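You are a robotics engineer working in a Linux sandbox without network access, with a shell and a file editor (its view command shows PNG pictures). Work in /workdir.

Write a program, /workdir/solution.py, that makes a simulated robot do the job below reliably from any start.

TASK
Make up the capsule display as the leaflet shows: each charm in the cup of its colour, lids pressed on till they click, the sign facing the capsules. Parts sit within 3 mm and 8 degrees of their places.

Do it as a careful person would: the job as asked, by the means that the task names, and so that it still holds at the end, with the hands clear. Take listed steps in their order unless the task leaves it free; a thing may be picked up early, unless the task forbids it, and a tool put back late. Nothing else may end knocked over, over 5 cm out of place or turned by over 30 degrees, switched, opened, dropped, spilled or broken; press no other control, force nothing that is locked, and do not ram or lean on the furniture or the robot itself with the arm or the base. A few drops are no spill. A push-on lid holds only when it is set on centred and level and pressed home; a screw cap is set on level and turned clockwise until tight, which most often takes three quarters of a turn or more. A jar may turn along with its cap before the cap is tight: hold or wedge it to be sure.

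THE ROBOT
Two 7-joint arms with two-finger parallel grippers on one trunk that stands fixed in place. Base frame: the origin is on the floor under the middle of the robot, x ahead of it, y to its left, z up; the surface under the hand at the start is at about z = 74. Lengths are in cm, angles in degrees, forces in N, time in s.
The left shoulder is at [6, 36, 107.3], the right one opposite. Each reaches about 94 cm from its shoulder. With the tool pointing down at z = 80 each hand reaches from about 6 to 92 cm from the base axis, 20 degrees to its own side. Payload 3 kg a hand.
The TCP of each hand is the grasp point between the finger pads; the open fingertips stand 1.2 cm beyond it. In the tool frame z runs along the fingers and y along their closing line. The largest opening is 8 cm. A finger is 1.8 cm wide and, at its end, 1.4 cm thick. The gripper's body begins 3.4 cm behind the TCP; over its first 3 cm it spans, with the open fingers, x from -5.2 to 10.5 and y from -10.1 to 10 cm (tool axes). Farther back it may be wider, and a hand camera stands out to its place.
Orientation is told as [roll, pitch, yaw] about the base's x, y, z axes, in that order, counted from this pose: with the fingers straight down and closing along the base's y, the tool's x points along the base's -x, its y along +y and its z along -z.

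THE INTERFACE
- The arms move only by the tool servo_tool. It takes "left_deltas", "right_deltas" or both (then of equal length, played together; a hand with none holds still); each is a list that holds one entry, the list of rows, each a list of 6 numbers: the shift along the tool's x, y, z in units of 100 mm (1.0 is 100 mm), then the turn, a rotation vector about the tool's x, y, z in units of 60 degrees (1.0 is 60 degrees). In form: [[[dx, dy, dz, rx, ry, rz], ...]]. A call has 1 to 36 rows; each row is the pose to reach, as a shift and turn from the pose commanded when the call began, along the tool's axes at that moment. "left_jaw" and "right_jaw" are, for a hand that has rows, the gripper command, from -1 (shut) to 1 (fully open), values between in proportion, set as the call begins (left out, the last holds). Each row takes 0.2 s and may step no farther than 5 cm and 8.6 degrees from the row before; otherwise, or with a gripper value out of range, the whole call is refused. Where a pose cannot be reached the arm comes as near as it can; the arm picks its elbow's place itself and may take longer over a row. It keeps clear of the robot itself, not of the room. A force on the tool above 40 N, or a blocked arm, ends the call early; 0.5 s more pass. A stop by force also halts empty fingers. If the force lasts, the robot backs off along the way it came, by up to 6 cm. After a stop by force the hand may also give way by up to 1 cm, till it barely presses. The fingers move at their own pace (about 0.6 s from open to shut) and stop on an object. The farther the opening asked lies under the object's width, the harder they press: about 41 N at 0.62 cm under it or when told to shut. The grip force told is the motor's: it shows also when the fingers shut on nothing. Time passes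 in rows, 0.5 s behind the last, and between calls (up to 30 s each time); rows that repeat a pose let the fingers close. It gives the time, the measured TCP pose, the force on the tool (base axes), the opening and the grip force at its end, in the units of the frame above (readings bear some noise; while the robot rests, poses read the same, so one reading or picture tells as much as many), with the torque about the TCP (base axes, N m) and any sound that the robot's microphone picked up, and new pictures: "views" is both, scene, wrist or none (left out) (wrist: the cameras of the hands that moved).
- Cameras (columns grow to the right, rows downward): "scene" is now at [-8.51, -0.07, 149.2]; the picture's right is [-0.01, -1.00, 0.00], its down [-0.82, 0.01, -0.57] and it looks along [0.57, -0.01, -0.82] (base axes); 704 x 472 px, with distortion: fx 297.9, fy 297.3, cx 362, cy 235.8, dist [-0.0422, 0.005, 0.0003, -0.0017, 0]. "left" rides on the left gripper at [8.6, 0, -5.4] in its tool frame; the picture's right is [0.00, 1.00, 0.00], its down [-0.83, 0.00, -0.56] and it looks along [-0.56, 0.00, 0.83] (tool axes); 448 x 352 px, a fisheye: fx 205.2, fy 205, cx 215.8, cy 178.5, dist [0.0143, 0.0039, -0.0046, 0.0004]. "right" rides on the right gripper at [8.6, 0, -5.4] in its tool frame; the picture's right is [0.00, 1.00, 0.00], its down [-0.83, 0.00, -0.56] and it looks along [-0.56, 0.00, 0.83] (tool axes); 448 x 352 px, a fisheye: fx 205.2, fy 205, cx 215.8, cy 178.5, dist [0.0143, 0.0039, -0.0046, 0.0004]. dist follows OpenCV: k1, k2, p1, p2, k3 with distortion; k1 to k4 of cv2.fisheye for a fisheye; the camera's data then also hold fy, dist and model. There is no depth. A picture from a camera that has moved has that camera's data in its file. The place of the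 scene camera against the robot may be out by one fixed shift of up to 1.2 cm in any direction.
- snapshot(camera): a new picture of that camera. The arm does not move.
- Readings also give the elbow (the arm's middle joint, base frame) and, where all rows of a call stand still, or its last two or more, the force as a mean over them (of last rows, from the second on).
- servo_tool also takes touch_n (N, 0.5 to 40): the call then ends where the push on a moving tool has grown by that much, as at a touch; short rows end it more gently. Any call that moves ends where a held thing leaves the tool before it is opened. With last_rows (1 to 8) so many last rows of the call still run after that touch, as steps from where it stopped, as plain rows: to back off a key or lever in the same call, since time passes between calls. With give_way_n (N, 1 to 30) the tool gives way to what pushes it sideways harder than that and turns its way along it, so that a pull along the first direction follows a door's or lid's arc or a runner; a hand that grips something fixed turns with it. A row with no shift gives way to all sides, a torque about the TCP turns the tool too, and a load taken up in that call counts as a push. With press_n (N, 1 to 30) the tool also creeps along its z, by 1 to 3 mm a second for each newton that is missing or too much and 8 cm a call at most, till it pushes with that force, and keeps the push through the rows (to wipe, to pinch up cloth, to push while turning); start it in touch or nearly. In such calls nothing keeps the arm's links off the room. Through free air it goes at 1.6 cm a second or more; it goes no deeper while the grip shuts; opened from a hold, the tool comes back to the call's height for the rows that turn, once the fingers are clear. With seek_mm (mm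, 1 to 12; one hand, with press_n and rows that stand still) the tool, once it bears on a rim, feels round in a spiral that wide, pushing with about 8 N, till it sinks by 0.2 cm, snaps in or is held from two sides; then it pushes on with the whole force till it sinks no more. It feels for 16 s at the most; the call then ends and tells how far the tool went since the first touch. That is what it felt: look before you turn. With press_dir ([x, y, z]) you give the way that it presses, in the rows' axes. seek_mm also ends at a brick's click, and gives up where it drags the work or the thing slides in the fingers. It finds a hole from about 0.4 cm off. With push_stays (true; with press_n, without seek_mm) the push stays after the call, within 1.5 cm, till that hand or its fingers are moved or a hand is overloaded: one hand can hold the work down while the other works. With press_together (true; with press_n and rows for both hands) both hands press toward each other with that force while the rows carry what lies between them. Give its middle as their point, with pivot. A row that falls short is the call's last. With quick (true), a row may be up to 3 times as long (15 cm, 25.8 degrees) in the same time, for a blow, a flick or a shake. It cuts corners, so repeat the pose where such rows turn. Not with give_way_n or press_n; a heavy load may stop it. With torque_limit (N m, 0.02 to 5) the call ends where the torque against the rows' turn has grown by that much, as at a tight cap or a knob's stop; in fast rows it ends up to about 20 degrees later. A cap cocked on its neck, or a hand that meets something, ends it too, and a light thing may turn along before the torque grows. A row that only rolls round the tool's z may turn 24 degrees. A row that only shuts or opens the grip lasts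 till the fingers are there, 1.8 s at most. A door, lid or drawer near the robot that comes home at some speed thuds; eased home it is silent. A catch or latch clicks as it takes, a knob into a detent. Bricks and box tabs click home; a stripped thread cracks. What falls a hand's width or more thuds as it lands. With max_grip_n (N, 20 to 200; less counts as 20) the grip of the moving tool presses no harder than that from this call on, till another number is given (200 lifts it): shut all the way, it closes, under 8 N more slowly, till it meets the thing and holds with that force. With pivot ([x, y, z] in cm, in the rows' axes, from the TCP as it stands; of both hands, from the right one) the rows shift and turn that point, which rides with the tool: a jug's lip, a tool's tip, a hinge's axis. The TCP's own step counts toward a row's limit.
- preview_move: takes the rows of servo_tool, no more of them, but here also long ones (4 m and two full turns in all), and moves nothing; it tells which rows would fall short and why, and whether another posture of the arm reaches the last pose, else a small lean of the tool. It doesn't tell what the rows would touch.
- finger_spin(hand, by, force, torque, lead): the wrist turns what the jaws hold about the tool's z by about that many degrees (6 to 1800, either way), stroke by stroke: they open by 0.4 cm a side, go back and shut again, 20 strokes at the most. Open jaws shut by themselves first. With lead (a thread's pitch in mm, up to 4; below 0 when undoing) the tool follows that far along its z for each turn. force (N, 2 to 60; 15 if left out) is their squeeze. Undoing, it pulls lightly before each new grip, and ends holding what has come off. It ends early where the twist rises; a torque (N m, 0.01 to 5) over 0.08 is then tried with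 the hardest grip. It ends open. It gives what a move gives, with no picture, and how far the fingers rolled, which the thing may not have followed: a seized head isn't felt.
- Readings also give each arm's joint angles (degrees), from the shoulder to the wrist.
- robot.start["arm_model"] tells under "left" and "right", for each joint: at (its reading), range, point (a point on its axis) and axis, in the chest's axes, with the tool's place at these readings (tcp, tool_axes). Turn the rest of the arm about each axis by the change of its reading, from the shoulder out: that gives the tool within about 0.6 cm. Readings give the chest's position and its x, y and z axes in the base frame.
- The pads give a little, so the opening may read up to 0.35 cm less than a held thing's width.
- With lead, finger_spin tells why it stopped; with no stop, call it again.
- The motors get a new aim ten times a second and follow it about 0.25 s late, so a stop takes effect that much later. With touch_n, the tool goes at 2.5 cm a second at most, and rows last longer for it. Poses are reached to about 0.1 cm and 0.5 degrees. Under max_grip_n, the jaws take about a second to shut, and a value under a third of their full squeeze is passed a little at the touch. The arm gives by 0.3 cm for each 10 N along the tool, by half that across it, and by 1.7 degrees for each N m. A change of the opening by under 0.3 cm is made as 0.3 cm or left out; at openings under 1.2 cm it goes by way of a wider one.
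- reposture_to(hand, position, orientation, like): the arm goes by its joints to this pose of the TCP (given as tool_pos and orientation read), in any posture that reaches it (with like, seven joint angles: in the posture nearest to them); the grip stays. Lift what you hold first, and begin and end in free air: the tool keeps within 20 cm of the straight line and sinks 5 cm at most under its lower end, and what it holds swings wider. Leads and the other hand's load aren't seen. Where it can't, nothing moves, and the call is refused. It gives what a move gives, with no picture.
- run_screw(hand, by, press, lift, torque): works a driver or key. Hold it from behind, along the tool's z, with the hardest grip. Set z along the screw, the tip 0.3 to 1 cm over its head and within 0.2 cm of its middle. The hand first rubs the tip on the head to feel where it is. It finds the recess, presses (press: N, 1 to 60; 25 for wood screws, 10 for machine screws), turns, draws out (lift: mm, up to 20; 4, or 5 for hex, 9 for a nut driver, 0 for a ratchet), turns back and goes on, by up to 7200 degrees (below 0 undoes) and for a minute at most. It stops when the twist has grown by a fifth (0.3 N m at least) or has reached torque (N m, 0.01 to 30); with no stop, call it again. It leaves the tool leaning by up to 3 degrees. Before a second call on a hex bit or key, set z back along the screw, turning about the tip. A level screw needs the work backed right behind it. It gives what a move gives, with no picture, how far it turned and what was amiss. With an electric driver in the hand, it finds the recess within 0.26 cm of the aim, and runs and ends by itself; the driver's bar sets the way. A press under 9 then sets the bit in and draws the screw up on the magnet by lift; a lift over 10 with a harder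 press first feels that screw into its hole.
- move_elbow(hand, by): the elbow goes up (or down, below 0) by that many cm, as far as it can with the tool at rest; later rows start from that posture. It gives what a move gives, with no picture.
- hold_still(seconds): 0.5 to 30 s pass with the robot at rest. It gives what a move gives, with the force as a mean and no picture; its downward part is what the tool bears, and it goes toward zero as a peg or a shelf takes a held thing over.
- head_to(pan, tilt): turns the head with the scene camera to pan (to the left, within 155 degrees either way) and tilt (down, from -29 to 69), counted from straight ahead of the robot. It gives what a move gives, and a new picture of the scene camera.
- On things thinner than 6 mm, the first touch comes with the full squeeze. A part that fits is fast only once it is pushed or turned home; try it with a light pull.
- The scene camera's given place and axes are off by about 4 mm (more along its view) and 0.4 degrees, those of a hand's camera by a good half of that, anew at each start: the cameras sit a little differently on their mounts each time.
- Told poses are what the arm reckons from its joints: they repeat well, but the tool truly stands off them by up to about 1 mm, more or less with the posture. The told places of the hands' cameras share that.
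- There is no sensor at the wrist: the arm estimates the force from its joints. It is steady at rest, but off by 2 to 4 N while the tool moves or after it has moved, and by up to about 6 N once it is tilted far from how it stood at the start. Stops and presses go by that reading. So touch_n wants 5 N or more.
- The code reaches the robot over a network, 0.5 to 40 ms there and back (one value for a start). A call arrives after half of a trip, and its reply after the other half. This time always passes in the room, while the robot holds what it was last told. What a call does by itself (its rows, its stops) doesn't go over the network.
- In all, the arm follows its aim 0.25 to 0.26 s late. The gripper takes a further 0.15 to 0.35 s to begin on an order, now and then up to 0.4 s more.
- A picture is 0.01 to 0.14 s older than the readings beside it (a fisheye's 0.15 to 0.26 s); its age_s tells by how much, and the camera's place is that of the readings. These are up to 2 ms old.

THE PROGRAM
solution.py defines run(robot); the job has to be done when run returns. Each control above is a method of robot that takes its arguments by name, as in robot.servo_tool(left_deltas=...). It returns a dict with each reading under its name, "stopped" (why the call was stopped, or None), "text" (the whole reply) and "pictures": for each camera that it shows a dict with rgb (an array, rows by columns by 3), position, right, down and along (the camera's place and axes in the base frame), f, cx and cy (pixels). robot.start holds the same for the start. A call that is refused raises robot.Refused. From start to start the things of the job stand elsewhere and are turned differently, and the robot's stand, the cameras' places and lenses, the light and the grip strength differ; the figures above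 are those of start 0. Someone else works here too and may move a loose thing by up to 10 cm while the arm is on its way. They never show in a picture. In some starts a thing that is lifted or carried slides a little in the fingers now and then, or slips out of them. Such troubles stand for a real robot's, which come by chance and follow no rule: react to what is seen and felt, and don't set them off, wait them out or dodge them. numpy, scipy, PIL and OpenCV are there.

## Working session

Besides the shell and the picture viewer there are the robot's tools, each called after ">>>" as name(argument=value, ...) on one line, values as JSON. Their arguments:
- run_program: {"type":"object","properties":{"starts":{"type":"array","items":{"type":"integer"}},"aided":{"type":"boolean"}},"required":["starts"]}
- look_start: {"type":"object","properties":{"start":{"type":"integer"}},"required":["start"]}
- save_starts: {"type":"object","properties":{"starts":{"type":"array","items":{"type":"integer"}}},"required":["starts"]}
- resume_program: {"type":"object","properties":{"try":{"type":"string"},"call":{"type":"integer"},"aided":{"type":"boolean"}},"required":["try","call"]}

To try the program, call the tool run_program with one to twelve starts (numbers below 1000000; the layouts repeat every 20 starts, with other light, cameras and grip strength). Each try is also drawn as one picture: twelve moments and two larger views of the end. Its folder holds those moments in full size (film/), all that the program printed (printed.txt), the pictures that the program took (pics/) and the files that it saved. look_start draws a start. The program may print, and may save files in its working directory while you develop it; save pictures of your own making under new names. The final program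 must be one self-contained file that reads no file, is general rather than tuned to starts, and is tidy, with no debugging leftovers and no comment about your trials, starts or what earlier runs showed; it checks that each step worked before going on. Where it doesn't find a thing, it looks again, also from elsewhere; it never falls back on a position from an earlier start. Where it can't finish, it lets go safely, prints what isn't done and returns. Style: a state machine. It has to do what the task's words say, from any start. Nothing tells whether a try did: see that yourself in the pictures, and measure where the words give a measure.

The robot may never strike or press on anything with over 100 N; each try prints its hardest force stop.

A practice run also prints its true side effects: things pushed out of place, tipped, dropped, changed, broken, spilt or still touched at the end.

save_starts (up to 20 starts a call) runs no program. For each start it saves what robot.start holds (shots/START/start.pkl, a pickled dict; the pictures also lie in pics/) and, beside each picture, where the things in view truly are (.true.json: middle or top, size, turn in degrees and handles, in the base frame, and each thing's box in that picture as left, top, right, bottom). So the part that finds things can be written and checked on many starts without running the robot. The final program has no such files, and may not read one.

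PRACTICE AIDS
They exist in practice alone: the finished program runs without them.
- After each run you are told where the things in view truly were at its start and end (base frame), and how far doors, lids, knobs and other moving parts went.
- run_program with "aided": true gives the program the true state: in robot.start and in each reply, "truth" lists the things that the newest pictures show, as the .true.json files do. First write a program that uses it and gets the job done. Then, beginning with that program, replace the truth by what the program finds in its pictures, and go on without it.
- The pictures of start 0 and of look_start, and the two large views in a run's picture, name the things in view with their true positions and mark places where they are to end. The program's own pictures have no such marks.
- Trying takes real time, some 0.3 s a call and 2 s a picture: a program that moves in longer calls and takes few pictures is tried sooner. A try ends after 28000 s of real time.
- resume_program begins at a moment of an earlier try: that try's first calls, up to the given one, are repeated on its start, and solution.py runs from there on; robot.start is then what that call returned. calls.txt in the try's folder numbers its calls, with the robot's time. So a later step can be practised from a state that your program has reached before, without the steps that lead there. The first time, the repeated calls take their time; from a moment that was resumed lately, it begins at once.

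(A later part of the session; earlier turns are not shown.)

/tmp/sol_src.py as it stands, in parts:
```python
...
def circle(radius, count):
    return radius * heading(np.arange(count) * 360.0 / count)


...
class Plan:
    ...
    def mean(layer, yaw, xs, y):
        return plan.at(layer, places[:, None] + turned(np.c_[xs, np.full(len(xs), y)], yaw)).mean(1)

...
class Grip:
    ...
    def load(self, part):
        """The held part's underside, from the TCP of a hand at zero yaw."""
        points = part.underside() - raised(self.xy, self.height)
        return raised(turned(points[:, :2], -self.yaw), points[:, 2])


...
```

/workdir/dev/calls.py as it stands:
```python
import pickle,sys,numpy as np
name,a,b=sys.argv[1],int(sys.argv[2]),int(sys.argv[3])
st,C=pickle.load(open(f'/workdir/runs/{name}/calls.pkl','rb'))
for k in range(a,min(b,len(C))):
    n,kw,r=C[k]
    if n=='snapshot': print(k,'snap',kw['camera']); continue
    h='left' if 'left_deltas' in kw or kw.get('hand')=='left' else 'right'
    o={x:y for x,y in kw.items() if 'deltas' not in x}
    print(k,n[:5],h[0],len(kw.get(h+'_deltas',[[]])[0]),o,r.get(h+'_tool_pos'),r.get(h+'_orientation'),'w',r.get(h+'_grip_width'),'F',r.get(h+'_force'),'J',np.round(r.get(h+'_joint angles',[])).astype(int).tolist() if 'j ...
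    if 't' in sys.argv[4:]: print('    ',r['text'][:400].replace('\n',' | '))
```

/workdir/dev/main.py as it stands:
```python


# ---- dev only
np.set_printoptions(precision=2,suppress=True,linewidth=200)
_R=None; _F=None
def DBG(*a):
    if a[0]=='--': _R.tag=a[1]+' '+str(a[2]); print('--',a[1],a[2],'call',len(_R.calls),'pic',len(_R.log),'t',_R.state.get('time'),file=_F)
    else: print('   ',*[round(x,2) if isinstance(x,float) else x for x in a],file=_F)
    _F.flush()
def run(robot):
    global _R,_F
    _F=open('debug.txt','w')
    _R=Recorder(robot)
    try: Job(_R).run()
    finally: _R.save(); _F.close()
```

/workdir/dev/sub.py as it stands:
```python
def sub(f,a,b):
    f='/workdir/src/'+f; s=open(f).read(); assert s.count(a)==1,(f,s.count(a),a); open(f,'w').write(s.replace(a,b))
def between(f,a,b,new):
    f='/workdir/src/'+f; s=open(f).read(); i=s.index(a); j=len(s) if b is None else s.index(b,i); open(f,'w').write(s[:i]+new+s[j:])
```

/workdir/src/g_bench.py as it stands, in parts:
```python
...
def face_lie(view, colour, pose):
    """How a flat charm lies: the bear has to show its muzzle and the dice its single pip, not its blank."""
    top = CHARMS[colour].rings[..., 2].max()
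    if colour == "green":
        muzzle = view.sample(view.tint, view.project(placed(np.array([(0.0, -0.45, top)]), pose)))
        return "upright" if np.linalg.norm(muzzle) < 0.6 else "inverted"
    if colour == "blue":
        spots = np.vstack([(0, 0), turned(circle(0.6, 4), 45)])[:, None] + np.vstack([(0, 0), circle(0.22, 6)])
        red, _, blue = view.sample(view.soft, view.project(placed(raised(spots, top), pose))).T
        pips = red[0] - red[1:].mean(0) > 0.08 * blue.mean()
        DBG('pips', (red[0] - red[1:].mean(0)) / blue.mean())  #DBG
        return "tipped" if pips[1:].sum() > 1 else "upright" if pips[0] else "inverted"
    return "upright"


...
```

```bash
cd /workdir/dev; cat > ed.py <<'E'
from sub import *
sub('g_bench.py','''        pips = red[0] - red[1:].mean(0) > 0.08 * blue.mean()
        DBG('pips', (red[0] - red[1:].mean(0)) / blue.mean())  #DBG
''','''        pips = red[0] - np.percentile(red[1:], 90, axis=0) > 0.11 * blue[0].mean()
''')
sub('g_bench.py','circle(0.22, 6)])','circle(0.22, 8)])')
E
python ed.py; cat > t_mv.py <<'E'
import pickle,numpy as np,glob,sys
# when do charms move after they were checked?
for f in sorted(glob.glob(f'/workdir/runs/{sys.argv[1]}/log.pkl')):
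    log=pickle.load(open(f,'rb')); last={}
    for k,l in enumerate(log):
        T=l['truth'] or []
        for t in T:
            if 'charm' in t['name'] and 76.2<t['centre'][2]<76.8:
                c=[u for u in T if 'cup' in u['name'] and np.linalg.norm(np.subtract(u['centre'],t['centre'])[:2])<1.5]
                if not c: continue
                x=np.r_[np.subtract(t['centre'],c[0]['centre'])[:2],t['yaw']]; o=last.get(t['name'])
                if o is not None and 'check_charm' not in l['tag'] and (np.abs(x-o[1])[:2].max()>0.15 or abs(x[2]-o[1][2])>2.5): print(f.split('/')[-2],t['name'],o[0],o[1].round(1),'->',k,l['tag'],x.round(1))
                last[t['name']]=(k,l['tag']),x
E
python t_mv.py '01[4678]*'; grep -A8 "press_lid ('lid', 'blue')" ../runs/018_start18/debug.txt | cut -c1-130
```

```text
014_start0 dice charm (87, "press_lid ('lid', 'blue')") [ -0.1   0.  -91. ] -> 88 check_lid ('lid', 'blue') [ -0.1   0.  -94. ]
014_start2 heart charm (68, "press_lid ('lid', 'pink')") [ 0.2  0.1 92. ] -> 69 check_lid ('lid', 'pink') [ 0.4  0.2 94. ]
014_start2 heart charm (82, "take ('lid', 'blue')") [ 0.3  0.2 94. ] -> 83 press_lid ('lid', 'blue') [ 0.4  0.2 85. ]
014_start2 star charm (82, "take ('lid', 'blue')") [-0.1 -0.1 92. ] -> 83 press_lid ('lid', 'blue') [-0.1  0.  83. ]
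014_start2 dice charm (82, "take ('lid', 'blue')") [-0.1  0.  92. ] -> 83 press_lid ('lid', 'blue') [1.00e-01 1.00e-01 1.03e+02]
014_start2 bear charm (82, "take ('lid', 'blue')") [ 0.  0. 93.] -> 83 press_lid ('lid', 'blue') [-0.1  0.  84. ]
016_start0 star charm (83, "press_lid ('lid', 'yellow')") [  0.1   0.  -90. ] -> 84 check_lid ('lid', 'yellow') [  0.1   0.2 -89. ]
016_start7 star charm (72, "press_lid ('lid', 'yellow')") [  0.2   0.  -90. ] -> 73 press_lid ('lid', 'yellow') [  0.2   0.  -87. ]
016_start7 dice charm (79, "press_lid ('lid', 'blue')") [ -0.1   0.1 -93. ] -> 80 check_lid ('lid', 'blue') [ -0.1   0.3 -93. ]
017_start3 bear charm (212, "approach ('lid', 'green')") [ -0.1   0.1 -78. ] -> 213 take ('lid', 'green') [  0.1   0.1 -78. ]
018_start18 dice charm (105, "line_up ('lid', 'blue')") [  0.   0. -23.] -> 106 check_lid ('lid', 'blue') [  0.4  -0.3 -23. ]
-- press_lid ('lid', 'blue') call 337 pic 106 t 633.9
    lid down [ 0.08  0.13 -0.01] True [0.5, 0.7, 1.2] 4.64
    press {'press_n': 10.0} [ 0.13  0.17 -0.05] [-3.0, -0.4, 10.1] 4.64  None
    press {'press_n': 24.0} [ 0.15  0.16 -0.18] [-9.8, -3.2, 24.9] 4.63 snap None
-- check_lid ('lid', 'blue') call 342 pic 106 t 644.1
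    block [-0.01  0.02  0.    0.    0.   -0.08] 1.0
    lid on snap
-- choose ('lid', 'blue') call 344 pic 107 t 646.4
-- locate ('lid', 'green') call 344 pic 107 t 646.4
```

```bash
cd /workdir/dev; cat > t_pr.py <<'E'
import pickle,numpy as np,glob,sys,re
np.set_printoptions(precision=2,suppress=True,linewidth=200)
W={'pink':'heart','yellow':'star','blue':'dice','green':'bear'}
for f in sorted(glob.glob(f'/workdir/runs/{sys.argv[1]}/log.pkl')):
    log=pickle.load(open(f,'rb')); st,C=pickle.load(open(f.replace('log','calls'),'rb'))
    for k,l in enumerate(log):
        m=re.match(r"check_lid \('lid', '(\w+)",l['tag'])
        if not m or not re.match('line_up|press_lid',log[k-1]['tag']): continue
        a,b=log[k-1]['truth'],l['truth']
        def get(T,w,xy=None):
            c=[t for t in T or [] if w in t['name'] and (xy is None or np.linalg.norm(np.array(t['centre'][:2])-xy)<1.5)]; return c[0] if c else None
        h0,h1=get(a,W[m[1]]+' charm'),get(b,W[m[1]]+' charm')
        if not(h0 and h1): continue
        xy=np.array(h0['centre'][:2]); c0,c1,l0=get(a,'cup',xy),get(b,'cup',xy),get(a,'lid',xy)
        if not(c0 and c1 and l0): continue
        P=lambda t:np.array(t['centre'][:2]); h=l['cam']; cs=C[log[k-1]['call']:l['call']]
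        p0=np.array(log[k-1]['state'][h+'_tool_pos']); dn=[r for n,kw,r in cs if 'touch_n' in kw][-1]; sn=[r for n,kw,r in cs if 'snap' in str(r.get('heard'))]
        if not sn: continue
        off=P(l0)+(np.array(dn[h+'_tool_pos'])-p0)[:2]-P(c0)
        print(f.split('/')[-2][1:].replace('start',''),W[m[1]],h[0],'charm',P(h1)-P(h0),h1['yaw']-h0['yaw'],'cup',P(c1)-P(c0),'lid off',off,'tcp',np.array(sn[0][h+'_tool_pos'])-dn[h+'_tool_pos'],'F',sn[0][h+'_force'])
E
python t_pr.py '01[4678]*' | sed 's/  */ /g; s/\. / /g'; python calls.py 018_start18 335 343 t | cut -c1-330
```

```text
14_0 heart l charm [0 0.1] -1.0 cup [0.1 0 ] lid off [0.06 0.2 ] tcp [ 0.06 -0.11 -0.26] F [-6.8, 1.0, 22.0]
14_0 star l charm [ 0.1 -0.1] 0.0 cup [ 0 -0.1] lid off [-0.01 -0.03] tcp [ 0.03 -0.09 -0.19] F [-6.5, 1.4, 23.6]
14_0 dice l charm [ 0 -0.1] -3.0 cup [ 0 -0.1] lid off [-0.03 -0.16] tcp [ 0.08 -0.07 -0.41] F [-4.2, 2.3, 22.5]
14_2 heart r charm [0.3 0.2] 2.0 cup [0.1 0.1] lid off [0.21 0.05] tcp [ 0.01 0.07 -0.18] F [-6.9, -6.2, 24.7]
14_2 star l charm [ 0.1 -0.3] 1.0 cup [ 0.1 -0.2] lid off [ 0.07 -0.23] tcp [ 0.04 -0.06 -0.2 ] F [-5.2, 3.6, 22.6]
14_7 heart l charm [ 0 -0.1] 1.0 cup [ 0 -0.1] lid off [-0.05 -0.14] tcp [ 0.07 0 -0.18] F [-6.7, 6.4, 23.6]
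14_7 star r charm [0 0.4] 0.0 cup [0.1 0.3] lid off [-0.05 0.32] tcp [ 0.16 0.05 -0.2 ] F [-5.2, -2.6, 22.8]
16_0 heart l charm [0 0.2] -1.0 cup [0 0.1] lid off [-0.03 0.2 ] tcp [ 0.1 -0.08 -0.33] F [-4.8, -1.1, 22.6]
16_0 star l charm [0.1 0.2] 1.0 cup [0.1 0 ] lid off [-0.01 0.09] tcp [ 0.16 -0.08 -0.19] F [-5.1, 1.8, 23.1]
16_0 dice l charm [0 0.] -1.0 cup [0 0.] lid off [0 0.02] tcp [ 0.09 -0.05 -0.36] F [-7.0, 2.4, 24.0]
16_0 bear l charm [0 0.1] 2.0 cup [0 0.1] lid off [0.01 0.14] tcp [ 0.03 -0.09 -0.35] F [-3.5, 1.3, 20.6]
16_7 heart l charm [ 0.1 -0.2] 1.0 cup [ 0 -0.2] lid off [ 0.03 -0.08] tcp [ 0.01 -0.11 -0.2 ] F [-7.8, 5.4, 25.7]
16_7 star r charm [0 0.] 0.0 cup [0.1 0.1] lid off [0.06 0.04] tcp [ 0 0.06 -0.13] F [-7.6, -3.9, 25.5]
16_7 dice r charm [0.1 0.4] 0.0 cup [0.1 0.2] lid off [0.08 0.21] tcp [-0.01 0.02 -0.27] F [-6.1, -2.2, 22.6]
17_3 heart l charm [0.2 0 ] -1.0 cup [0.1 0 ] lid off [-0.03 -0.01] tcp [ 0.13 -0.05 -0.25] F [-6.7, 1.5, 21.8]
17_3 star r charm [0.2 0 ] 1.0 cup [0.1 0.1] lid off [ 0.16 -0.05] tcp [ 0.1 0.01 -0.36] F [-8.3, -3.4, 21.5]
17_3 dice r charm [ 0.2 -0.1] 1.0 cup [ 0.2 -0.1] lid off [ 0.21 -0.09] tcp [ 0.06 0 -0.3 ] F [-9.1, -4.9, 22.2]
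17_3 bear r charm [0.1 0 ] 0.0 cup [0.2 0 ] lid off [ 0.08 -0.05] tcp [ 0.1 0.07 -0.26] F [-5.8, -3.7, 23.2]
17_9 heart l charm [0 0.] 0.0 cup [-0.1 -0.1] lid off [-0.07 0.12] tcp [ 0.07 -0.13 -0.21] F [-2.4, 0.4, 22.5]
17_9 dice r charm [0.2 0 ] 0.0 cup [0.2 0 ] lid off [ 0.27 -0.09] tcp [ 0.08 0.13 -0.29] F [-5.0, -4.4, 22.6]
17_9 bear r charm [-0.1 0.3] 0.0 cup [0 0.2] lid off [-0.04 0.23] tcp [ 0.08 0.01 -0.27] F [-4.0, -4.6, 22.4]
18_18 heart r charm [0 0.] 1.0 cup [0.1 0 ] lid off [0.02 0.08] tcp [ 0.12 0 -0.2 ] F [-3.1, -4.5, 24.1]
18_18 star r charm [0 0.] 0.0 cup [0.1 0 ] lid off [0.02 0.01] tcp [ 0.14 0 -0.23] F [-6.8, -3.9, 23.7]
18_18 dice r charm [ 0.5 -0.3] 0.0 cup [0.1 0 ] lid off [ 0.15 -0.01] tcp [ 0.07 0.03 -0.17] F [-9.8, -3.2, 24.9]
18_18 bear r charm [0 0.] 1.0 cup [0.1 0 ] lid off [-0.06 0.04] tcp [ 0.12 -0.02 -0.14] F [-6.2, -1.6, 23.5]
18_6 heart r charm [ 0.1 -0.2] -1.0 cup [ 0.2 -0.1] lid off [ 0.09 -0.08] tcp [ 0.14 0.03 -0.3 ] F [-4.9, -0.9, 22.6]
18_6 star r charm [0.2 0 ] 1.0 cup [0.2 0.1] lid off [0.14 0.09] tcp [ 0.15 0.01 -0.25] F [-8.4, -2.0, 23.0]
18_6 dice r charm [0.2 0.1] 0.0 cup [0.2 0.1] lid off [0.06 0.12] tcp [ 0.09 0.06 -0.15] F [-8.1, -1.7, 25.1]
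18_6 bear r charm [0.1 0.2] 0.0 cup [0 0.2] lid off [-0.05 0.15] tcp [ 0.1 0.08 -0.22] F [-3.7, -2.5, 22.8]
335 snap right
336 servo r 2 {} [66.82, -15.51, 80.91] [0.1, -0.3, -31.8] w 4.64 F [-0.6, 1.3, -0.3] J   
     time: 633.9 | left_tool_pos: [37.99, 52.94, 103.89] | left_orientation: [0.0, -0.3, 0.0] | left_force: [1.1, 2.4, 0.6] | left_torque: [-0.33, 0.04, -0.12] | left_grip_width: 7.97 | left_finger_force: 0.0 | left_joint angles: [-37.2, -31.7, 9.1, 154.3, 5.8, 56.9, -32.6] | left_elbow: [-0.9, 29.1, 138.48] | right_tool_pos: [6
337 servo r 9 {'touch_n': 6.0} [66.9, -15.64, 78.99] [0.0, -0.3, -31.8] w 4.64 F [0.5, 0.7, 1.2] J  stopped in row 9 (right hand): the force on the tool changed by as muc 
     time: 636.3 | left_tool_pos: [37.99, 52.95, 103.89] | left_orientation: [0.0, -0.3, 0.0] | left_force: [1.3, 2.2, 0.7] | left_torque: [-0.32, 0.06, -0.11] | left_grip_width: 7.97 | left_finger_force: 0.0 | left_joint angles: [-37.2, -31.7, 9.1, 154.3, 5.8, 56.9, -32.6] | left_elbow: [-0.9, 29.1, 138.48] | right_tool_pos: [6
338 servo r 6 {'press_n': 10.0} [66.95, -15.6, 78.95] [0.1, -0.3, -31.8] w 4.64 F [-3.0, -0.4, 10.1] J   
     time: 638.1 | left_tool_pos: [37.96, 52.95, 103.9] | left_orientation: [0.0, -0.3, 0.0] | left_force: [1.2, 2.2, 0.7] | left_mean force: [1.24, 2.21, 0.64] | left_torque: [-0.32, 0.05, -0.11] | left_grip_width: 7.97 | left_finger_force: 0.0 | left_joint angles: [-37.2, -31.7, 9.1, 154.3, 5.8, 56.9, -32.6] | left_elbow: [-0.
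339 servo r 6 {'press_n': 24.0} [66.97, -15.61, 78.82] [0.1, -0.4, -31.8] w 4.63 F [-9.8, -3.2, 24.9] J   snap
     time: 639.8 | left_tool_pos: [37.91, 52.95, 103.92] | left_orientation: [0.0, -0.3, 0.0] | left_force: [1.5, 2.3, 0.6] | left_mean force: [1.26, 2.21, 0.65] | left_torque: [-0.32, 0.07, -0.11] | left_grip_width: 7.97 | left_finger_force: 0.0 | left_joint angles: [-37.2, -31.7, 9.1, 154.3, 5.8, 56.9, -32.6] | left_elbow: [-0
340 servo r 5 {'right_jaw': 0.4075} [66.93, -15.61, 78.88] [0.0, -0.3, -31.8] w 5.63 F [0.2, 1.0, 0.0] J   
     time: 642.6 | left_tool_pos: [37.99, 52.94, 103.89] | left_orientation: [0.0, -0.3, 0.0] | left_force: [1.2, 2.1, 1.3] | left_mean force: [1.12, 2.1, 1.26] | left_torque: [-0.28, 0.04, -0.11] | left_grip_width: 7.97 | left_finger_force: 0.2 | left_joint angles: [-37.2, -31.7, 9.1, 154.3, 5.8, 56.9, -32.6] | left_elbow: [-0.
341 servo r 5 {} [66.9, -15.64, 81.57] [0.1, -0.3, -31.8] w 5.63 F [0.5, 1.2, -0.5] J   
     time: 644.1 | left_tool_pos: [37.99, 52.94, 103.89] | left_orientation: [0.0, -0.3, 0.0] | left_force: [1.3, 2.2, 1.3] | left_torque: [-0.27, 0.07, -0.1] | left_grip_width: 7.97 | left_finger_force: 0.0 | left_joint angles: [-37.2, -31.7, 9.1, 154.3, 5.8, 56.9, -32.6] | left_elbow: [-0.9, 29.1, 138.48] | right_tool_pos: [66
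342 servo r 8 {'right_jaw': 1.0} [73.15, -19.71, 83.06] [0.0, -0.3, -31.8] w 7.99 F [-0.1, 0.7, 0.6] J   
     time: 646.4 | left_tool_pos: [38.02, 52.93, 103.87] | left_orientation: [0.0, -0.3, 0.0] | left_force: [0.6, 2.5, 0.3] | left_mean force: [0.76, 2.44, 0.53] | left_torque: [-0.29, -0.02, -0.04] | left_grip_width: 7.97 | left_finger_force: 0.1 | left_joint angles: [-37.2, -31.7, 9.1, 154.3, 5.8, 56.9, -32.6] | left_elbow: [-
```

```bash
cd /workdir && ls && wc -l src/*.py && cat build.sh && cat src/a_head.py
```

```text
build.sh
dev
pics
runs
shots
solution.py
src
start0
survey.py
survey.txt
v
   61 src/a_head.py
   48 src/b_geom.py
  105 src/c_view.py
  211 src/d1_plan.py
  137 src/d2_fit.py
   52 src/d3_shapes.py
   82 src/e_room.py
  172 src/f_arm.py
  237 src/g_bench.py
  164 src/h_grips.py
  548 src/i_job.py
 1817 total
#!/bin/bash
cd /workdir
if [ "$1" = final ]; then cat src/*.py dev/final_tail.py | grep -v '#DBG' > solution.py; else cat src/*.py dev/rec.py dev/main.py $@ > solution.py; fi
python -c "import ast;ast.parse(open('solution.py').read())" && python -m pyflakes solution.py 2>/dev/null | head; wc -l solution.py
"""Make up the capsule display as its leaflet shows: cups, charms, lids, sign.

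Lengths are in cm and angles in degrees, in the robot's base frame unless said otherwise.
"""
import copy
import math
from collections import Counter
from dataclasses import dataclass, replace
from functools import cached_property
from itertools import product

import cv2
import numpy as np
from scipy import ndimage, sparse
from scipy.optimize import least_squares
from scipy.sparse.csgraph import dijkstra
from scipy.spatial.transform import Rotation

# ---------------------------------------------------------------------------- the kit
TABLE_Z = 74.0
COLOURS = ("pink", "yellow", "blue", "green")   # the leaflet's order, along the block's x

# The block's x runs along the row of wells, its y from the wells to the sign's slot.
BLOCK_HALF, BLOCK_H = (14.2, 5.6), 2.5
BLOCK_Z = TABLE_Z + BLOCK_H
WELL_R, WELL_PITCH, WELL_Y, WELL_Z = 2.43, 6.8, -1.8, TABLE_Z + 1.4
SLOT_HALF, SLOT_Y, SLOT_Z = (5.11, 0.185), 3.8, WELL_Z

CUP_R, CUP_H = 2.35, 2.7
CUP_TOP = WELL_Z + CUP_H
LID_R, LID_H = 2.4, 2.6
SEAT_Z = {"cup": WELL_Z, "charm": WELL_Z + 0.38, "lid": WELL_Z + 2.15}
SIGN_HALF, SIGN_H = (5.0, 0.15), 8.5
REST_HALF, REST_H, REST_SEAT = (4.0, 2.5), 2.2, 0.6
LEAFLET_WIDTH, LEAFLET_DEPTH, LEAFLET_H, LEAFLET_RISE = 42.0, 19.5, 26.5, 2.0
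TRAY_H = 5.0
KIT_RADIUS = 56.0              # things farther from the block belong to other work
WORK_AREA = ((15.0, -62.0), (95.0, 72.0))

# ---------------------------------------------------------------------------- the robot
HANDS = ("left", "right")
TOOL_DOWN = np.diag([-1.0, 1.0, -1.0])
TIP = 1.2                      # the fingertips beyond the TCP
REACH = (23.0, 78.0)           # level distance from a shoulder that a hand pointing down works at
CRAMPED = 33.0                 # nearer to the shoulder than this the elbow has to swing out
HOME, HOME_JOINTS = (38.0, 53.0, 104.0), [-28.0, -32.0, 0.0, 154.0, 0.0, 58.0, -28.0]
FINGER = ((1.25, 0.0, 1.4), (-0.6, 0.0, 1.5), (-2.2, 1.2, 2.7), (-3.6, 1.0, 2.8))   # z, inner and outer y
FIELD = 0.45                   # cosine of the widest angle that a lens shows
BODY_SIGHT = np.array([0.38, 0.0, 1.0])   # a hand camera sees past its gripper's body on this side of a plane
LILAC = np.array([0.04, 0.14])
MOUNT_SPREAD = np.array([0.3, 0.3, 0.3, 0.3, 0.3, 0.3])
ROOM = 2.0                     # more room than this round a hand is of no use
CRUISE_Z = 85.6                # an empty hand at this height clears every loose thing
LOOK_AHEAD = 7.6               # with the TCP this far past a thing, the hand's camera looks straight down on it
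NUDGE = (0.15, 4.5)            # a charm that lies farther off its place is put right
MEETING = np.array([42.0, 0.0, 93.0])   # where one hand passes a part to the other
HAND_GAP = 2.5                 # between the TCPs as they meet
SAG = {"cup": 0.6, "charm": 0.2, "lid": 0.9, "sign": 0.9}   # room for a part to slide down in the fingers
BLOCK_DRIFT = np.array([0.3, 0.3, 0.3, 0.9, 0.9, 0.9])   # a larger change of the block's pose calls for a better look
LID_PRESSES = ({"press_n": 10.0}, {"press_n": 24.0}, {"press_n": 24.0, "seek_mm": 3}, {"press_n": 28.0})
CLEAR = 0.7                    # a moving hand and its load stay this far above things
```

```bash
cd /workdir && cat src/i_job.py | head -420
```

```text
# ---------------------------------------------------------------------------- the job
STEPS = [(kind, colour) for kind in ("cup", "charm", "lid") for colour in COLOURS] + [("sign", "teal")]
PATIENCE = 24                  # setbacks in one step before the job is given up


class Job:
    """A state machine: each state is a method that does one thing, checks it and names the next state."""

    def __init__(self, robot):
        self.robot, self.bench = robot, Bench()
        readings = dict(robot.start)
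        self.arms = [Arm(robot, side, readings) for side in HANDS]
        self.head_mount = np.zeros(6)
        self.arm = self.step = self.part = self.move = None
        self.first_view = self.front_view = self.last_seen = self.doubted = self.target = self.miss = None
        self.block_checked = False
        self.flawed, self.searched = [], set()
        self.others = None         # after a fall: where the parts like the fallen one lay before
        self.setbacks, self.stagings, self.nudges = Counter(), Counter(), Counter()
        self.fits = {"cup": self.seat_cup, "charm": self.drop_charm, "lid": self.press_lid, "sign": self.slot_sign}
        self.checks = {"cup": self.check_cup, "charm": self.check_charm, "lid": self.check_lid, "sign": self.check_sign}

    def run(self):
        state = self.survey
        while state:
            DBG('--', state.__name__, self.step)  #DBG
            try:
                state = state()
            except (Setback, self.robot.Refused) as why:
                DBG('RAISED', why)  #DBG
                state = None if self.setbacks[self.step] > PATIENCE + 3 else self.recover
                self.setbacks[self.step] += 1
        missing = [f"{step[1]} {step[0]}" for step in STEPS if step not in self.bench.placed or step in self.flawed]
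        print("Not done: " + ", ".join(missing) if missing else "The display is made up.")

    def again(self, state):
        """Count a setback, and go on with this state unless there have been too many."""
        self.setbacks[self.step] += 1
        DBG('SETBACK', self.setbacks[self.step], state.__name__)  #DBG
        return state if self.setbacks[self.step] <= PATIENCE else self.finish

    # ------------------------------------------------------------------------ moving and looking
    def fly(self, xy, yaw, z, floor=CRUISE_Z, pitch=0.0, width=None):
        """Take the working hand to a pose, or as near above it as things allow."""
        arm = self.arm
        shape = np.vstack([hand_shape(w, p) for w, p in ((arm.width, arm.pitch), (width or arm.width, pitch))])
        if arm.grip:
            shape, pitch, width = np.vstack([shape, arm.grip.load(self.part)]), arm.pitch, None
        relief = Relief(self.bench.prisms(), 1.5)
        z = max(z, float(relief.lowest(shape, xy, yaw)) + CLEAR)
        arm.travel([xy], yaw, z, relief, shape, floor, 3.0, pitch, width=width)

    def use(self, arm):
        """Make this the working arm, with the other out of its way."""
        for self.arm in self.arms:
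            home = self.arm.home
            if self.arm is not arm and np.linalg.norm(self.arm.pos - home) > 2.0:
                self.fly(home[:2], 0.0, home[2], floor=CRUISE_Z if self.bench.top else home[2], width=8.0)
                if self.arm.twisted:
                    self.arm.straighten()
        self.arm = arm

    def use_best(self, *places):
        """Work with the arm that best reaches these places, the first above all."""
        self.use(min(self.arms, key=lambda arm: arm.strain(np.array(places)).sum() + 10.0 * ~arm.reaches(places[0])
                     + 0.3 * (arm is not self.arm)))

    def head_view(self, pan=None):
        self.use(None)
        reply = self.robot.snapshot(camera="scene") if pan is None else self.robot.head_to(pan=pan, tilt=52.0)
        return View(reply["pictures"]["scene"]).remount(self.head_mount)

    def look_down(self, xy, z, yaw=None, floor=CRUISE_Z):
        """A picture from straight above a place, at the yaw given or the handiest near it."""
        arm = self.arm
        yaws = (arm.yaw if yaw is None else yaw) + np.arange(-300, 301, 10.0)
        places = xy + LOOK_AHEAD * heading(yaws)
        within = arm.at_span(places, CRAMPED - 1.0, REACH[1])
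        lowest = Relief(self.bench.prisms(), 1.5).lowest(hand_shape(8.0), within, yaws) + CLEAR
        cost = (np.maximum(lowest, z) + 3.0 * np.linalg.norm(places - within, axis=1) + np.abs(yaws - yaws[30]) / 30.0
                + 1000.0 * ~(arm.turns_to(within, yaws) & arm.reaches(within, -0.1)))
        self.fly(within[cost.argmin()], yaws[cost.argmin()], z, floor, width=8.0)
        return arm.look()

    def note(self, view):
        self.bench.note(view)
        if self.others is not None and view.tool is not None and self.step[0] != "sign":
            self.bench.note_stray(view, *self.step)

    def block_in(self, view, hidden=(), reaches=(10, 5, 2)):
        """Bring the block's pose up to date from a picture; tell whether it was found there."""
        bench = self.bench
        solid = block_solid([c for c in COLOURS if ("cup", c) not in bench.placed], STEPS[-1] not in bench.placed)
        others = bench.contents() + [part.prism() for part in bench.find(*STEPS[-1])]
        clear = view.without([prism.corners(0.1) for prism in others] + list(hidden))
        pose, quality = fit([clear], solid, bench.block, (0, 1, 5), reaches, damping=50.0)
        DBG('block', pose - bench.block, quality)  #DBG
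        if quality > 0.6:
            bench.block = pose
        bench.block_lost = quality <= 0.6
        return not bench.block_lost

    # ------------------------------------------------------------------------ getting to know the table
    def survey(self):
        for pan in (None, 0.0, -25.0, 25.0):
            self.first_view = self.head_view(pan)
            found = spot_block(self.first_view)
            if found:
                self.bench.block = standing(found[0], TABLE_Z, found[1])
                self.bench.note_table(self.first_view)
                return self.calibrate
        return self.finish

    def calibrate(self):
        """Learn how each camera sits on its hand from four views of the block, then the head's camera."""
        bench = self.bench
        for arm in self.arms:
            self.use(arm)
            across = wrap(2 * (bench.block[5] + 90.0)) / 2
            across += 0.0 if arm.turns_to(bench.block[:2], across, 25.0) else -math.copysign(60.0, across)
            back = across - 180.0 * arm.sign
            ends = placed(grid((-8.0, 8.0), [0.0], 0.0), bench.block)[:, :2]
            ends = ends[np.argsort(np.linalg.norm(ends - arm.pos[:2], axis=1))]
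            views = [self.look_down(end - 2.5 * heading(yaw), CRUISE_Z + lift, yaw)
                     for end, yaw, lift in zip(ends[[0, 1, 1, 0]], (across, across, back, back), (6, 0, 0, 0))]
            rough = fit(views, block_solid((), False), bench.block, (0, 1, 5), (28, 16, 8))[0]
            mounts = np.zeros((2, 6))
            fits = [fit(views, block_solid(), rough + (0, 0, 0, 0, 0, flip), (0, 1, 5), (8, 5, 3, 2), mount)
                    for flip, mount in zip((0, 180), mounts)]
            best = int(fits[1][1] > fits[0][1])
            DBG('calib', fits, mounts[best])  #DBG
            if fits[best][1] < 0.8:
                return self.again(self.survey)
            bench.block, arm.mount = fits[best][0], mounts[best]
            if arm is self.arms[0]:
                fit([self.first_view], block_solid(), bench.block, (), (6, 3, 2), self.head_mount)
                bench.note_table(self.first_view)
            for view in views:
                bench.note(view.remount(arm.mount))
        return self.choose

    def find_block(self):
        """The block is not where it was: find it again, with the hand's camera if the hand is not free."""
        bench, busy = self.bench, self.arm is not None and self.arm.holding
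        found = spot_block(self.look_down(bench.block[:2], CRUISE_Z + 16.0) if busy else self.head_view())
        if found:
            bench.block = standing(found[0], TABLE_Z, bench.block[5] + wrap(2 * (found[1] - bench.block[5])) / 2)
        if not busy:
            self.use_best(bench.block[:2])
        if not self.block_in(self.look_down(bench.block[:2], CRUISE_Z + 6.0), reaches=(24, 12, 5, 2)):
            return self.again(self.find_block)
        self.block_checked = busy
        return self.carry if busy else self.choose

    # ------------------------------------------------------------------------ fetching a part
    def choose(self):
        if self.bench.block_lost:
            return self.find_block
        self.step = next((step for step in STEPS if step not in self.bench.placed), None)
        if self.step is None:
            return self.finish
        if self.arm and self.arm.twisted:
            self.use(None)
        return self.locate

    def candidate(self):
        """The loose part to go for: the one nearest to where it was last seen, or else the likeliest."""
        parts = self.bench.find(*self.step)
        if self.last_seen is not None:
            parts.sort(key=lambda part: np.linalg.norm(part.xy - self.last_seen))
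        return next((part for part in parts if all(np.linalg.norm(part.xy - xy) > 1.5 for xy in self.others or [])), None)

    def locate(self):
        bench, guess = self.bench, self.candidate()
        if guess is None:
            return self.search
        self.use_best(guess.xy, bench.seat(*self.step)[:2])
        if guess.kind == "sign":
            front = guess.yaw + 90.0
            view = self.front_view = self.look_down(guess.xy - 7.0 * heading(front), CRUISE_Z + 3.0, wrap(front))
        else:
            view = self.look_down(guess.xy, CRUISE_Z + guess.z - TABLE_Z)
        self.last_seen = guess.xy
        self.note(view)
        self.part = self.candidate()
        if self.part is None or np.linalg.norm(self.part.xy - guess.xy) > 3.5:
            return self.again(self.locate)
        if not examine(view, self.part, self.others is not None):
            bench.loose.remove(self.part)
            return self.again(self.locate)
        return self.plan

    def search(self):
        """Look for the part where it was last seen, then with the head, then all over the table."""
        bench = self.bench
        sweep = [bench.block[:2] + (x, y) for x, ys in ((-16, (-32, -11, 11, 32)), (6, (32, 11, -11, -32))) for y in ys]
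        for place in [self.last_seen] * (self.last_seen is not None) + [None] + sweep:
            if place is None:
                self.note(self.head_view())
            else:
                self.use_best(place)
                self.note(self.look_down(place, CRUISE_Z + 4.0))
            if self.candidate():
                return self.again(self.locate)
        self.searched.add(self.step)
        if self.step[0] == "charm" and self.others is not None:
            self.use_best(bench.seat(*self.step)[:2])
            return self.check_charm
        return self.finish

    def plan(self):
        self.move = plan_move(self.bench, self.arms, self.part, self.step[1], not self.stagings[self.step])
        if self.move is None:
            return self.finish
        DBG('move', self.part.lie, self.move.pick.arm.side, self.move.pick.grip, self.move.pick.yaw, self.move.pick.room, self.move.put.yaw, self.move.put.room, self.move.spot)  #DBG
        return self.approach

    def approach(self):
        """Measure the part closely with the hand that is to take it, and hover over it."""
        part, pick, planned = self.part, self.move.pick, replace(self.part)
        low = part.z + 6.5
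        floor = low if pick.arm is self.arm else CRUISE_Z
        self.use(pick.arm)
        if part.kind != "sign":
            view = self.look_down(part.xy, low, pick.yaw, floor)
            if (not examine(view, part, self.others is not None) or part.lie != planned.lie
                    or np.linalg.norm(part.xy - planned.xy) > 0.6):
                self.note(view)
                return self.again(self.locate)
            if part.kind != "charm" or part.lie == "askew" or abs(wrap(part.yaw - planned.yaw)) > 15.0:
                part.yaw = planned.yaw
        above = part.prism().top + TIP + 1.5
        self.fly(pick.grip.tcp(part.pose)[:2], pick.yaw + wrap(part.yaw - planned.yaw), above, above, pick.grip.pitch, 8.0)
        view = self.arm.look()
        if part.kind == "sign":
            pose, quality = fit([self.front_view, view], SIGN, part.pose, (0, 1, 5), (6, 3, 2))
            part.xy, part.yaw = pose[:2], pose[5]
            there = quality > 0.55
            DBG('sign', pose, quality)  #DBG
        else:
            there = part.lie != "upright" or still_there(view, part)
        if not there and (self.doubted is None or np.linalg.norm(part.xy - self.doubted) > 0.3):
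            self.doubted = part.xy
            self.note(view)
            return self.again(self.locate)
        pick.yaw += wrap(part.yaw - planned.yaw)
        return self.take

    def take(self):
        arm, part, grip = self.arm, self.part, self.move.pick.grip
        tcp = grip.tcp(part.pose)
        arm.go(raised(tcp[:2], arm.aim[0][2]), tool_axes(self.move.pick.yaw, grip.pitch), hold=3, width=grip.width + grip.play)
        arm.go(raised(tcp[:2], min(arm.aim[0][2], part.prism().top + TIP + 1.0)), step=3.0)
        touched = arm.go(tcp, step=0.5, hold=1, touch_n=7.0)
        if not touched or part.lie == "askew":
            arm.stay(8, width=0.0, max_grip_n=grip.force)
            DBG('gripped', arm.pos - tcp, arm.width, arm.reading('finger_force'))  #DBG
            if 0.5 * grip.width < arm.width < grip.width + 0.4:
                self.bench.take_off(part)
                arm.grip, arm.offset, arm.heard = grip, (arm.pos - tcp) @ arm.axes[:, 0], ""
                arm.look()  #DBG
                return self.bring()
        self.release(grip.width + grip.play)
        return self.again(self.locate)

    # ------------------------------------------------------------------------ bringing it
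    def bring(self):
        return self.carry if self.move.put.arm is self.arm else self.hand_over

    def carry(self):
        """Bring the part low over the table, so that it falls little if it slips."""
        arm, part, put, bench = self.arm, self.part, self.move.put, self.bench
        xy = put.grip.tcp(bench.seat(*self.step) if self.move.spot is None else self.move.spot)[:2]
        shape = np.vstack([hand_shape(arm.width, arm.grip.pitch), arm.grip.load(part)])
        relief = Relief(bench.prisms(), 0.9)
        z = float(relief.lowest(shape, xy, put.yaw)) + CLEAR
        arm.travel(carrying_line(bench, arm, xy, part.radius), put.yaw, z, relief, shape, 0.0, 1.5, arm.grip.pitch)
        DBG('carried', z, arm.width)  #DBG
        if not arm.holding:
            raise Setback("the part is gone from the hand")
        return self.line_up if self.move.spot is None else self.set_down

    def put_aside(self):
        """The part sits badly in the fingers: stand it on the table, to take it anew."""
        arm = self.arm
        arm.shift((0, 0, 2.5), step=0.8, hold=1)
        pick = replace(self.move.pick, arm=arm, grip=arm.grip, yaw=arm.yaw)
        self.move = staged_move(self.bench, self.arms, replace(self.part, xy=arm.pos[:2]), self.step[1], pick) or self.move
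        return self.again(self.carry)

    def hand_over(self):
        """Turn an inverted part over: the hands meet level, and the other takes it by its far side."""
        giver, taker, grip = self.arm, self.move.put.arm, self.move.put.grip
        for self.arm, back in ((taker, 24.0), (giver, 0.0)):
            place, axes = self.arm.facing(back)
            self.fly(place[:2], 45.0 * self.arm.sign, place[2], place[2], width=grip.width + 1.6)
            self.arm.go(place, axes, turn=6.0, hold=1)
        taker.go(*taker.facing(HAND_GAP + 4.0), step=3.0, hold=1)
        taker.go(*taker.facing(HAND_GAP), step=0.5, hold=1, touch_n=8.0)
        taker.stay(8, width=0.0, max_grip_n=grip.force)
        DBG('taken', taker.pos - giver.pos, taker.width, giver.width, taker.reading('force'))  #DBG
        if not 0.5 * grip.width < taker.width < grip.width + 0.4:
            taker.stay(5, width=grip.width + 1.6)
            raise Setback("the other hand missed the part")
        self.arm, giver.grip, taker.grip, self.part.lie = taker, None, grip, "upright"
        giver.stay(5, width=giver.width + 1.6)
        self.part_hands()
        return self.carry

    def part_hands(self):
        """Draw the empty hand back from the meeting and point both hands down again."""
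        for arm in sorted(self.arms, key=lambda arm: arm.grip is not None):
            if arm.rolled:
                backs = [max(abs(arm.pos[1] - MEETING[1]), back) for back in ((0.0,) if arm.grip else (4.0, 24.0))]
                arm.follow([arm.facing(back) for back in backs] + [arm.facing(backs[-1], 0.0)], step=3.0, turn=6.0)
        self.use(self.arm)

    def release(self, width):
        self.arm.grip = None
        self.arm.stay(5, width=width)
        self.arm.shift((0, 0, 4.0), step=1.0, hold=1)

    def set_down(self):
        """Stand the part on the table, leant over if that is to tip it onto its next side."""
        arm, part, put = self.arm, self.part, self.move.put
        tcp = put.grip.tcp(self.move.spot)
        if put.grip.pitch != arm.grip.pitch:
            arm.shift((0, 0, 1.0))
            arm.go(arm.aim[0], tool_axes(put.yaw, put.grip.pitch), turn=6.0)
        touched = arm.go(tcp - (0, 0, 0.05), step=0.5, hold=1, touch_n=6.0)
        DBG('set down', touched, arm.pos - tcp)  #DBG
        self.release(arm.width + 1.1)
        self.stagings[self.step] += 1
        self.lose(tcp[:2])
        self.bench.loose.append(Part(part.kind, part.colour, self.move.spot[:2], doubt=1.0))
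        return self.again(self.locate)

    def lose(self, xy):
        """The part has left the hand about here, and may lie any way up."""
        self.last_seen, self.others = xy, [part.xy for part in self.bench.find(*self.step)]

    # ------------------------------------------------------------------------ fitting it
    def line_up(self):
        """Look at the block again, and bring the held part right above its place."""
        arm, part, grip, bench = self.arm, self.part, self.move.put.grip, self.bench
        if not self.block_checked:
            load, before = arm.grip.load(part), bench.seat(*self.step)
            held = arm.pos + np.vstack([load, load + (0, 0, part.height + SAG[part.kind])]) @ spin([0, 0, arm.yaw]).T
            if not self.block_in(arm.look(), [held]) or np.any(np.abs(bench.seat(*self.step) - before) > BLOCK_DRIFT):
                return self.again(self.find_block)
        self.block_checked = False
        seat = bench.seat(*self.step)
        axes = tool_axes(seat[5] + grip.yaw)
        tcp = grip.tcp(seat) + arm.offset * axes[:, 0]
        arm.go(raised(tcp[:2], arm.aim[0][2] - 0.2), axes, hold=1)
        self.target = tcp + raised(tcp[:2] - arm.pos[:2], 0.0), axes
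        return self.fits[part.kind]

    def seat_cup(self):
        arm, (tcp, _) = self.arm, self.target
        arm.go(tcp - (0, 0, 0.15), step=0.4, hold=1, touch_n=6.0)
        DBG('cup down', arm.pos - tcp, arm.readings['stopped'] is not None, arm.reading('force'))  #DBG
        self.release(arm.width + 1.0)
        return self.check_cup

    def drop_charm(self):
        """The fingers do not fit into the cup: they let the charm go at its rim."""
        arm, tcp = self.arm, raised(self.target[0][:2], CUP_TOP + TIP + 0.1)
        arm.go(tcp, step=0.4, hold=2, touch_n=6.0)
        DBG('charm down', arm.pos - tcp, arm.readings['stopped'] is not None, arm.reading('force'))  #DBG
        self.release(arm.width + 0.45)
        return self.check_charm

    def press_lid(self):
        """Press the lid on till it clicks, feeling round for the cup's neck if it bears on the rim."""
        arm, (tcp, _) = self.arm, self.target
        arm.go(tcp - (0, 0, 0.3), step=0.3, hold=1, touch_n=6.0)
        DBG('lid down', arm.pos - tcp, arm.readings['stopped'] is not None, arm.reading('force'), arm.width)  #DBG
        for press in LID_PRESSES:
            arm.stay(6, **press)
            DBG('press', press, arm.pos - tcp, arm.reading('force'), arm.width, arm.heard, arm.readings['stopped'])  #DBG
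            if "snap" in arm.heard:
                self.release(arm.width + 1.0)
                return self.check_lid
            if arm.pos[2] > tcp[2] + 0.8:
                break
        return self.put_aside

    def slot_sign(self):
        """Feel for the block's top, set one corner of the sign into the slot, slide it to the slot's end and level it."""
        arm, (tcp, axes) = self.arm, self.target
        beside = tcp + raised(0.8 * heading(self.bench.block[5] + 90.0), BLOCK_Z - SLOT_Z)
        arm.go(raised(beside[:2], arm.aim[0][2]))
        arm.go(beside - (0, 0, 0.3), step=0.3, touch_n=6.0)
        arm.stay(5, press_n=7.0)
        corner = np.array([SIGN_HALF[0], 0.0, arm.pos[2] - BLOCK_Z])
        end = tcp + axes @ corner
        DBG('probe', arm.pos - beside, arm.reading('force'))  #DBG

        def pose(inset, depth, lean):
            leant = axes @ spin([0, -lean, 0])
            return raised(end[:2] - inset * axes[:2, 0], BLOCK_Z - depth) - leant @ corner, leant

        arm.shift((0, 0, 0.8))
        arm.go(*pose(0.8, -0.6, 7.0), turn=3.0, hold=1)
        if arm.go(*pose(0.8, 0.65, 7.0), step=0.2, hold=1, touch_n=6.0) and arm.pos[2] > pose(0.8, 0.3, 7.0)[0][2]:
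            DBG('corner', arm.pos - pose(0.8, 0.0, 7.0)[0], arm.reading('force'))  #DBG
            arm.stay(8, press_n=8.0, seek_mm=3)
            DBG('seek', arm.pos - pose(0.8, 0.0, 7.0)[0], arm.reading('force'), arm.readings['stopped'])  #DBG
            end += axes[:, 1] * ((arm.pos - pose(0.8, 0.0, 7.0)[0]) @ axes[:, 1])
        if arm.pos[2] < pose(0.8, 0.25, 7.0)[0][2]:
            arm.follow([pose(0.8, 0.65, 7.0), pose(-0.25, 0.65, 6.0)], step=0.2, hold=1)
            arm.follow([pose(-0.25, 0.65, lean) for lean in range(5, -1, -1)] + [pose(-0.1, 0.85, 0.0), pose(0.0, 1.2, 0.0)],
                       step=0.2, hold=1, touch_n=8.0)
            arm.stay(6, press_n=9.0)
        DBG('sign down', arm.pos - pose(0.0, BLOCK_Z - SLOT_Z, 0.0)[0], arm.reading('force'))  #DBG
        if arm.pos[2] > SLOT_Z + corner[2] + 0.25:
            arm.go(arm.aim[0] + (0, 0, 2.0), axes, step=0.5, turn=3.0, hold=1)
```

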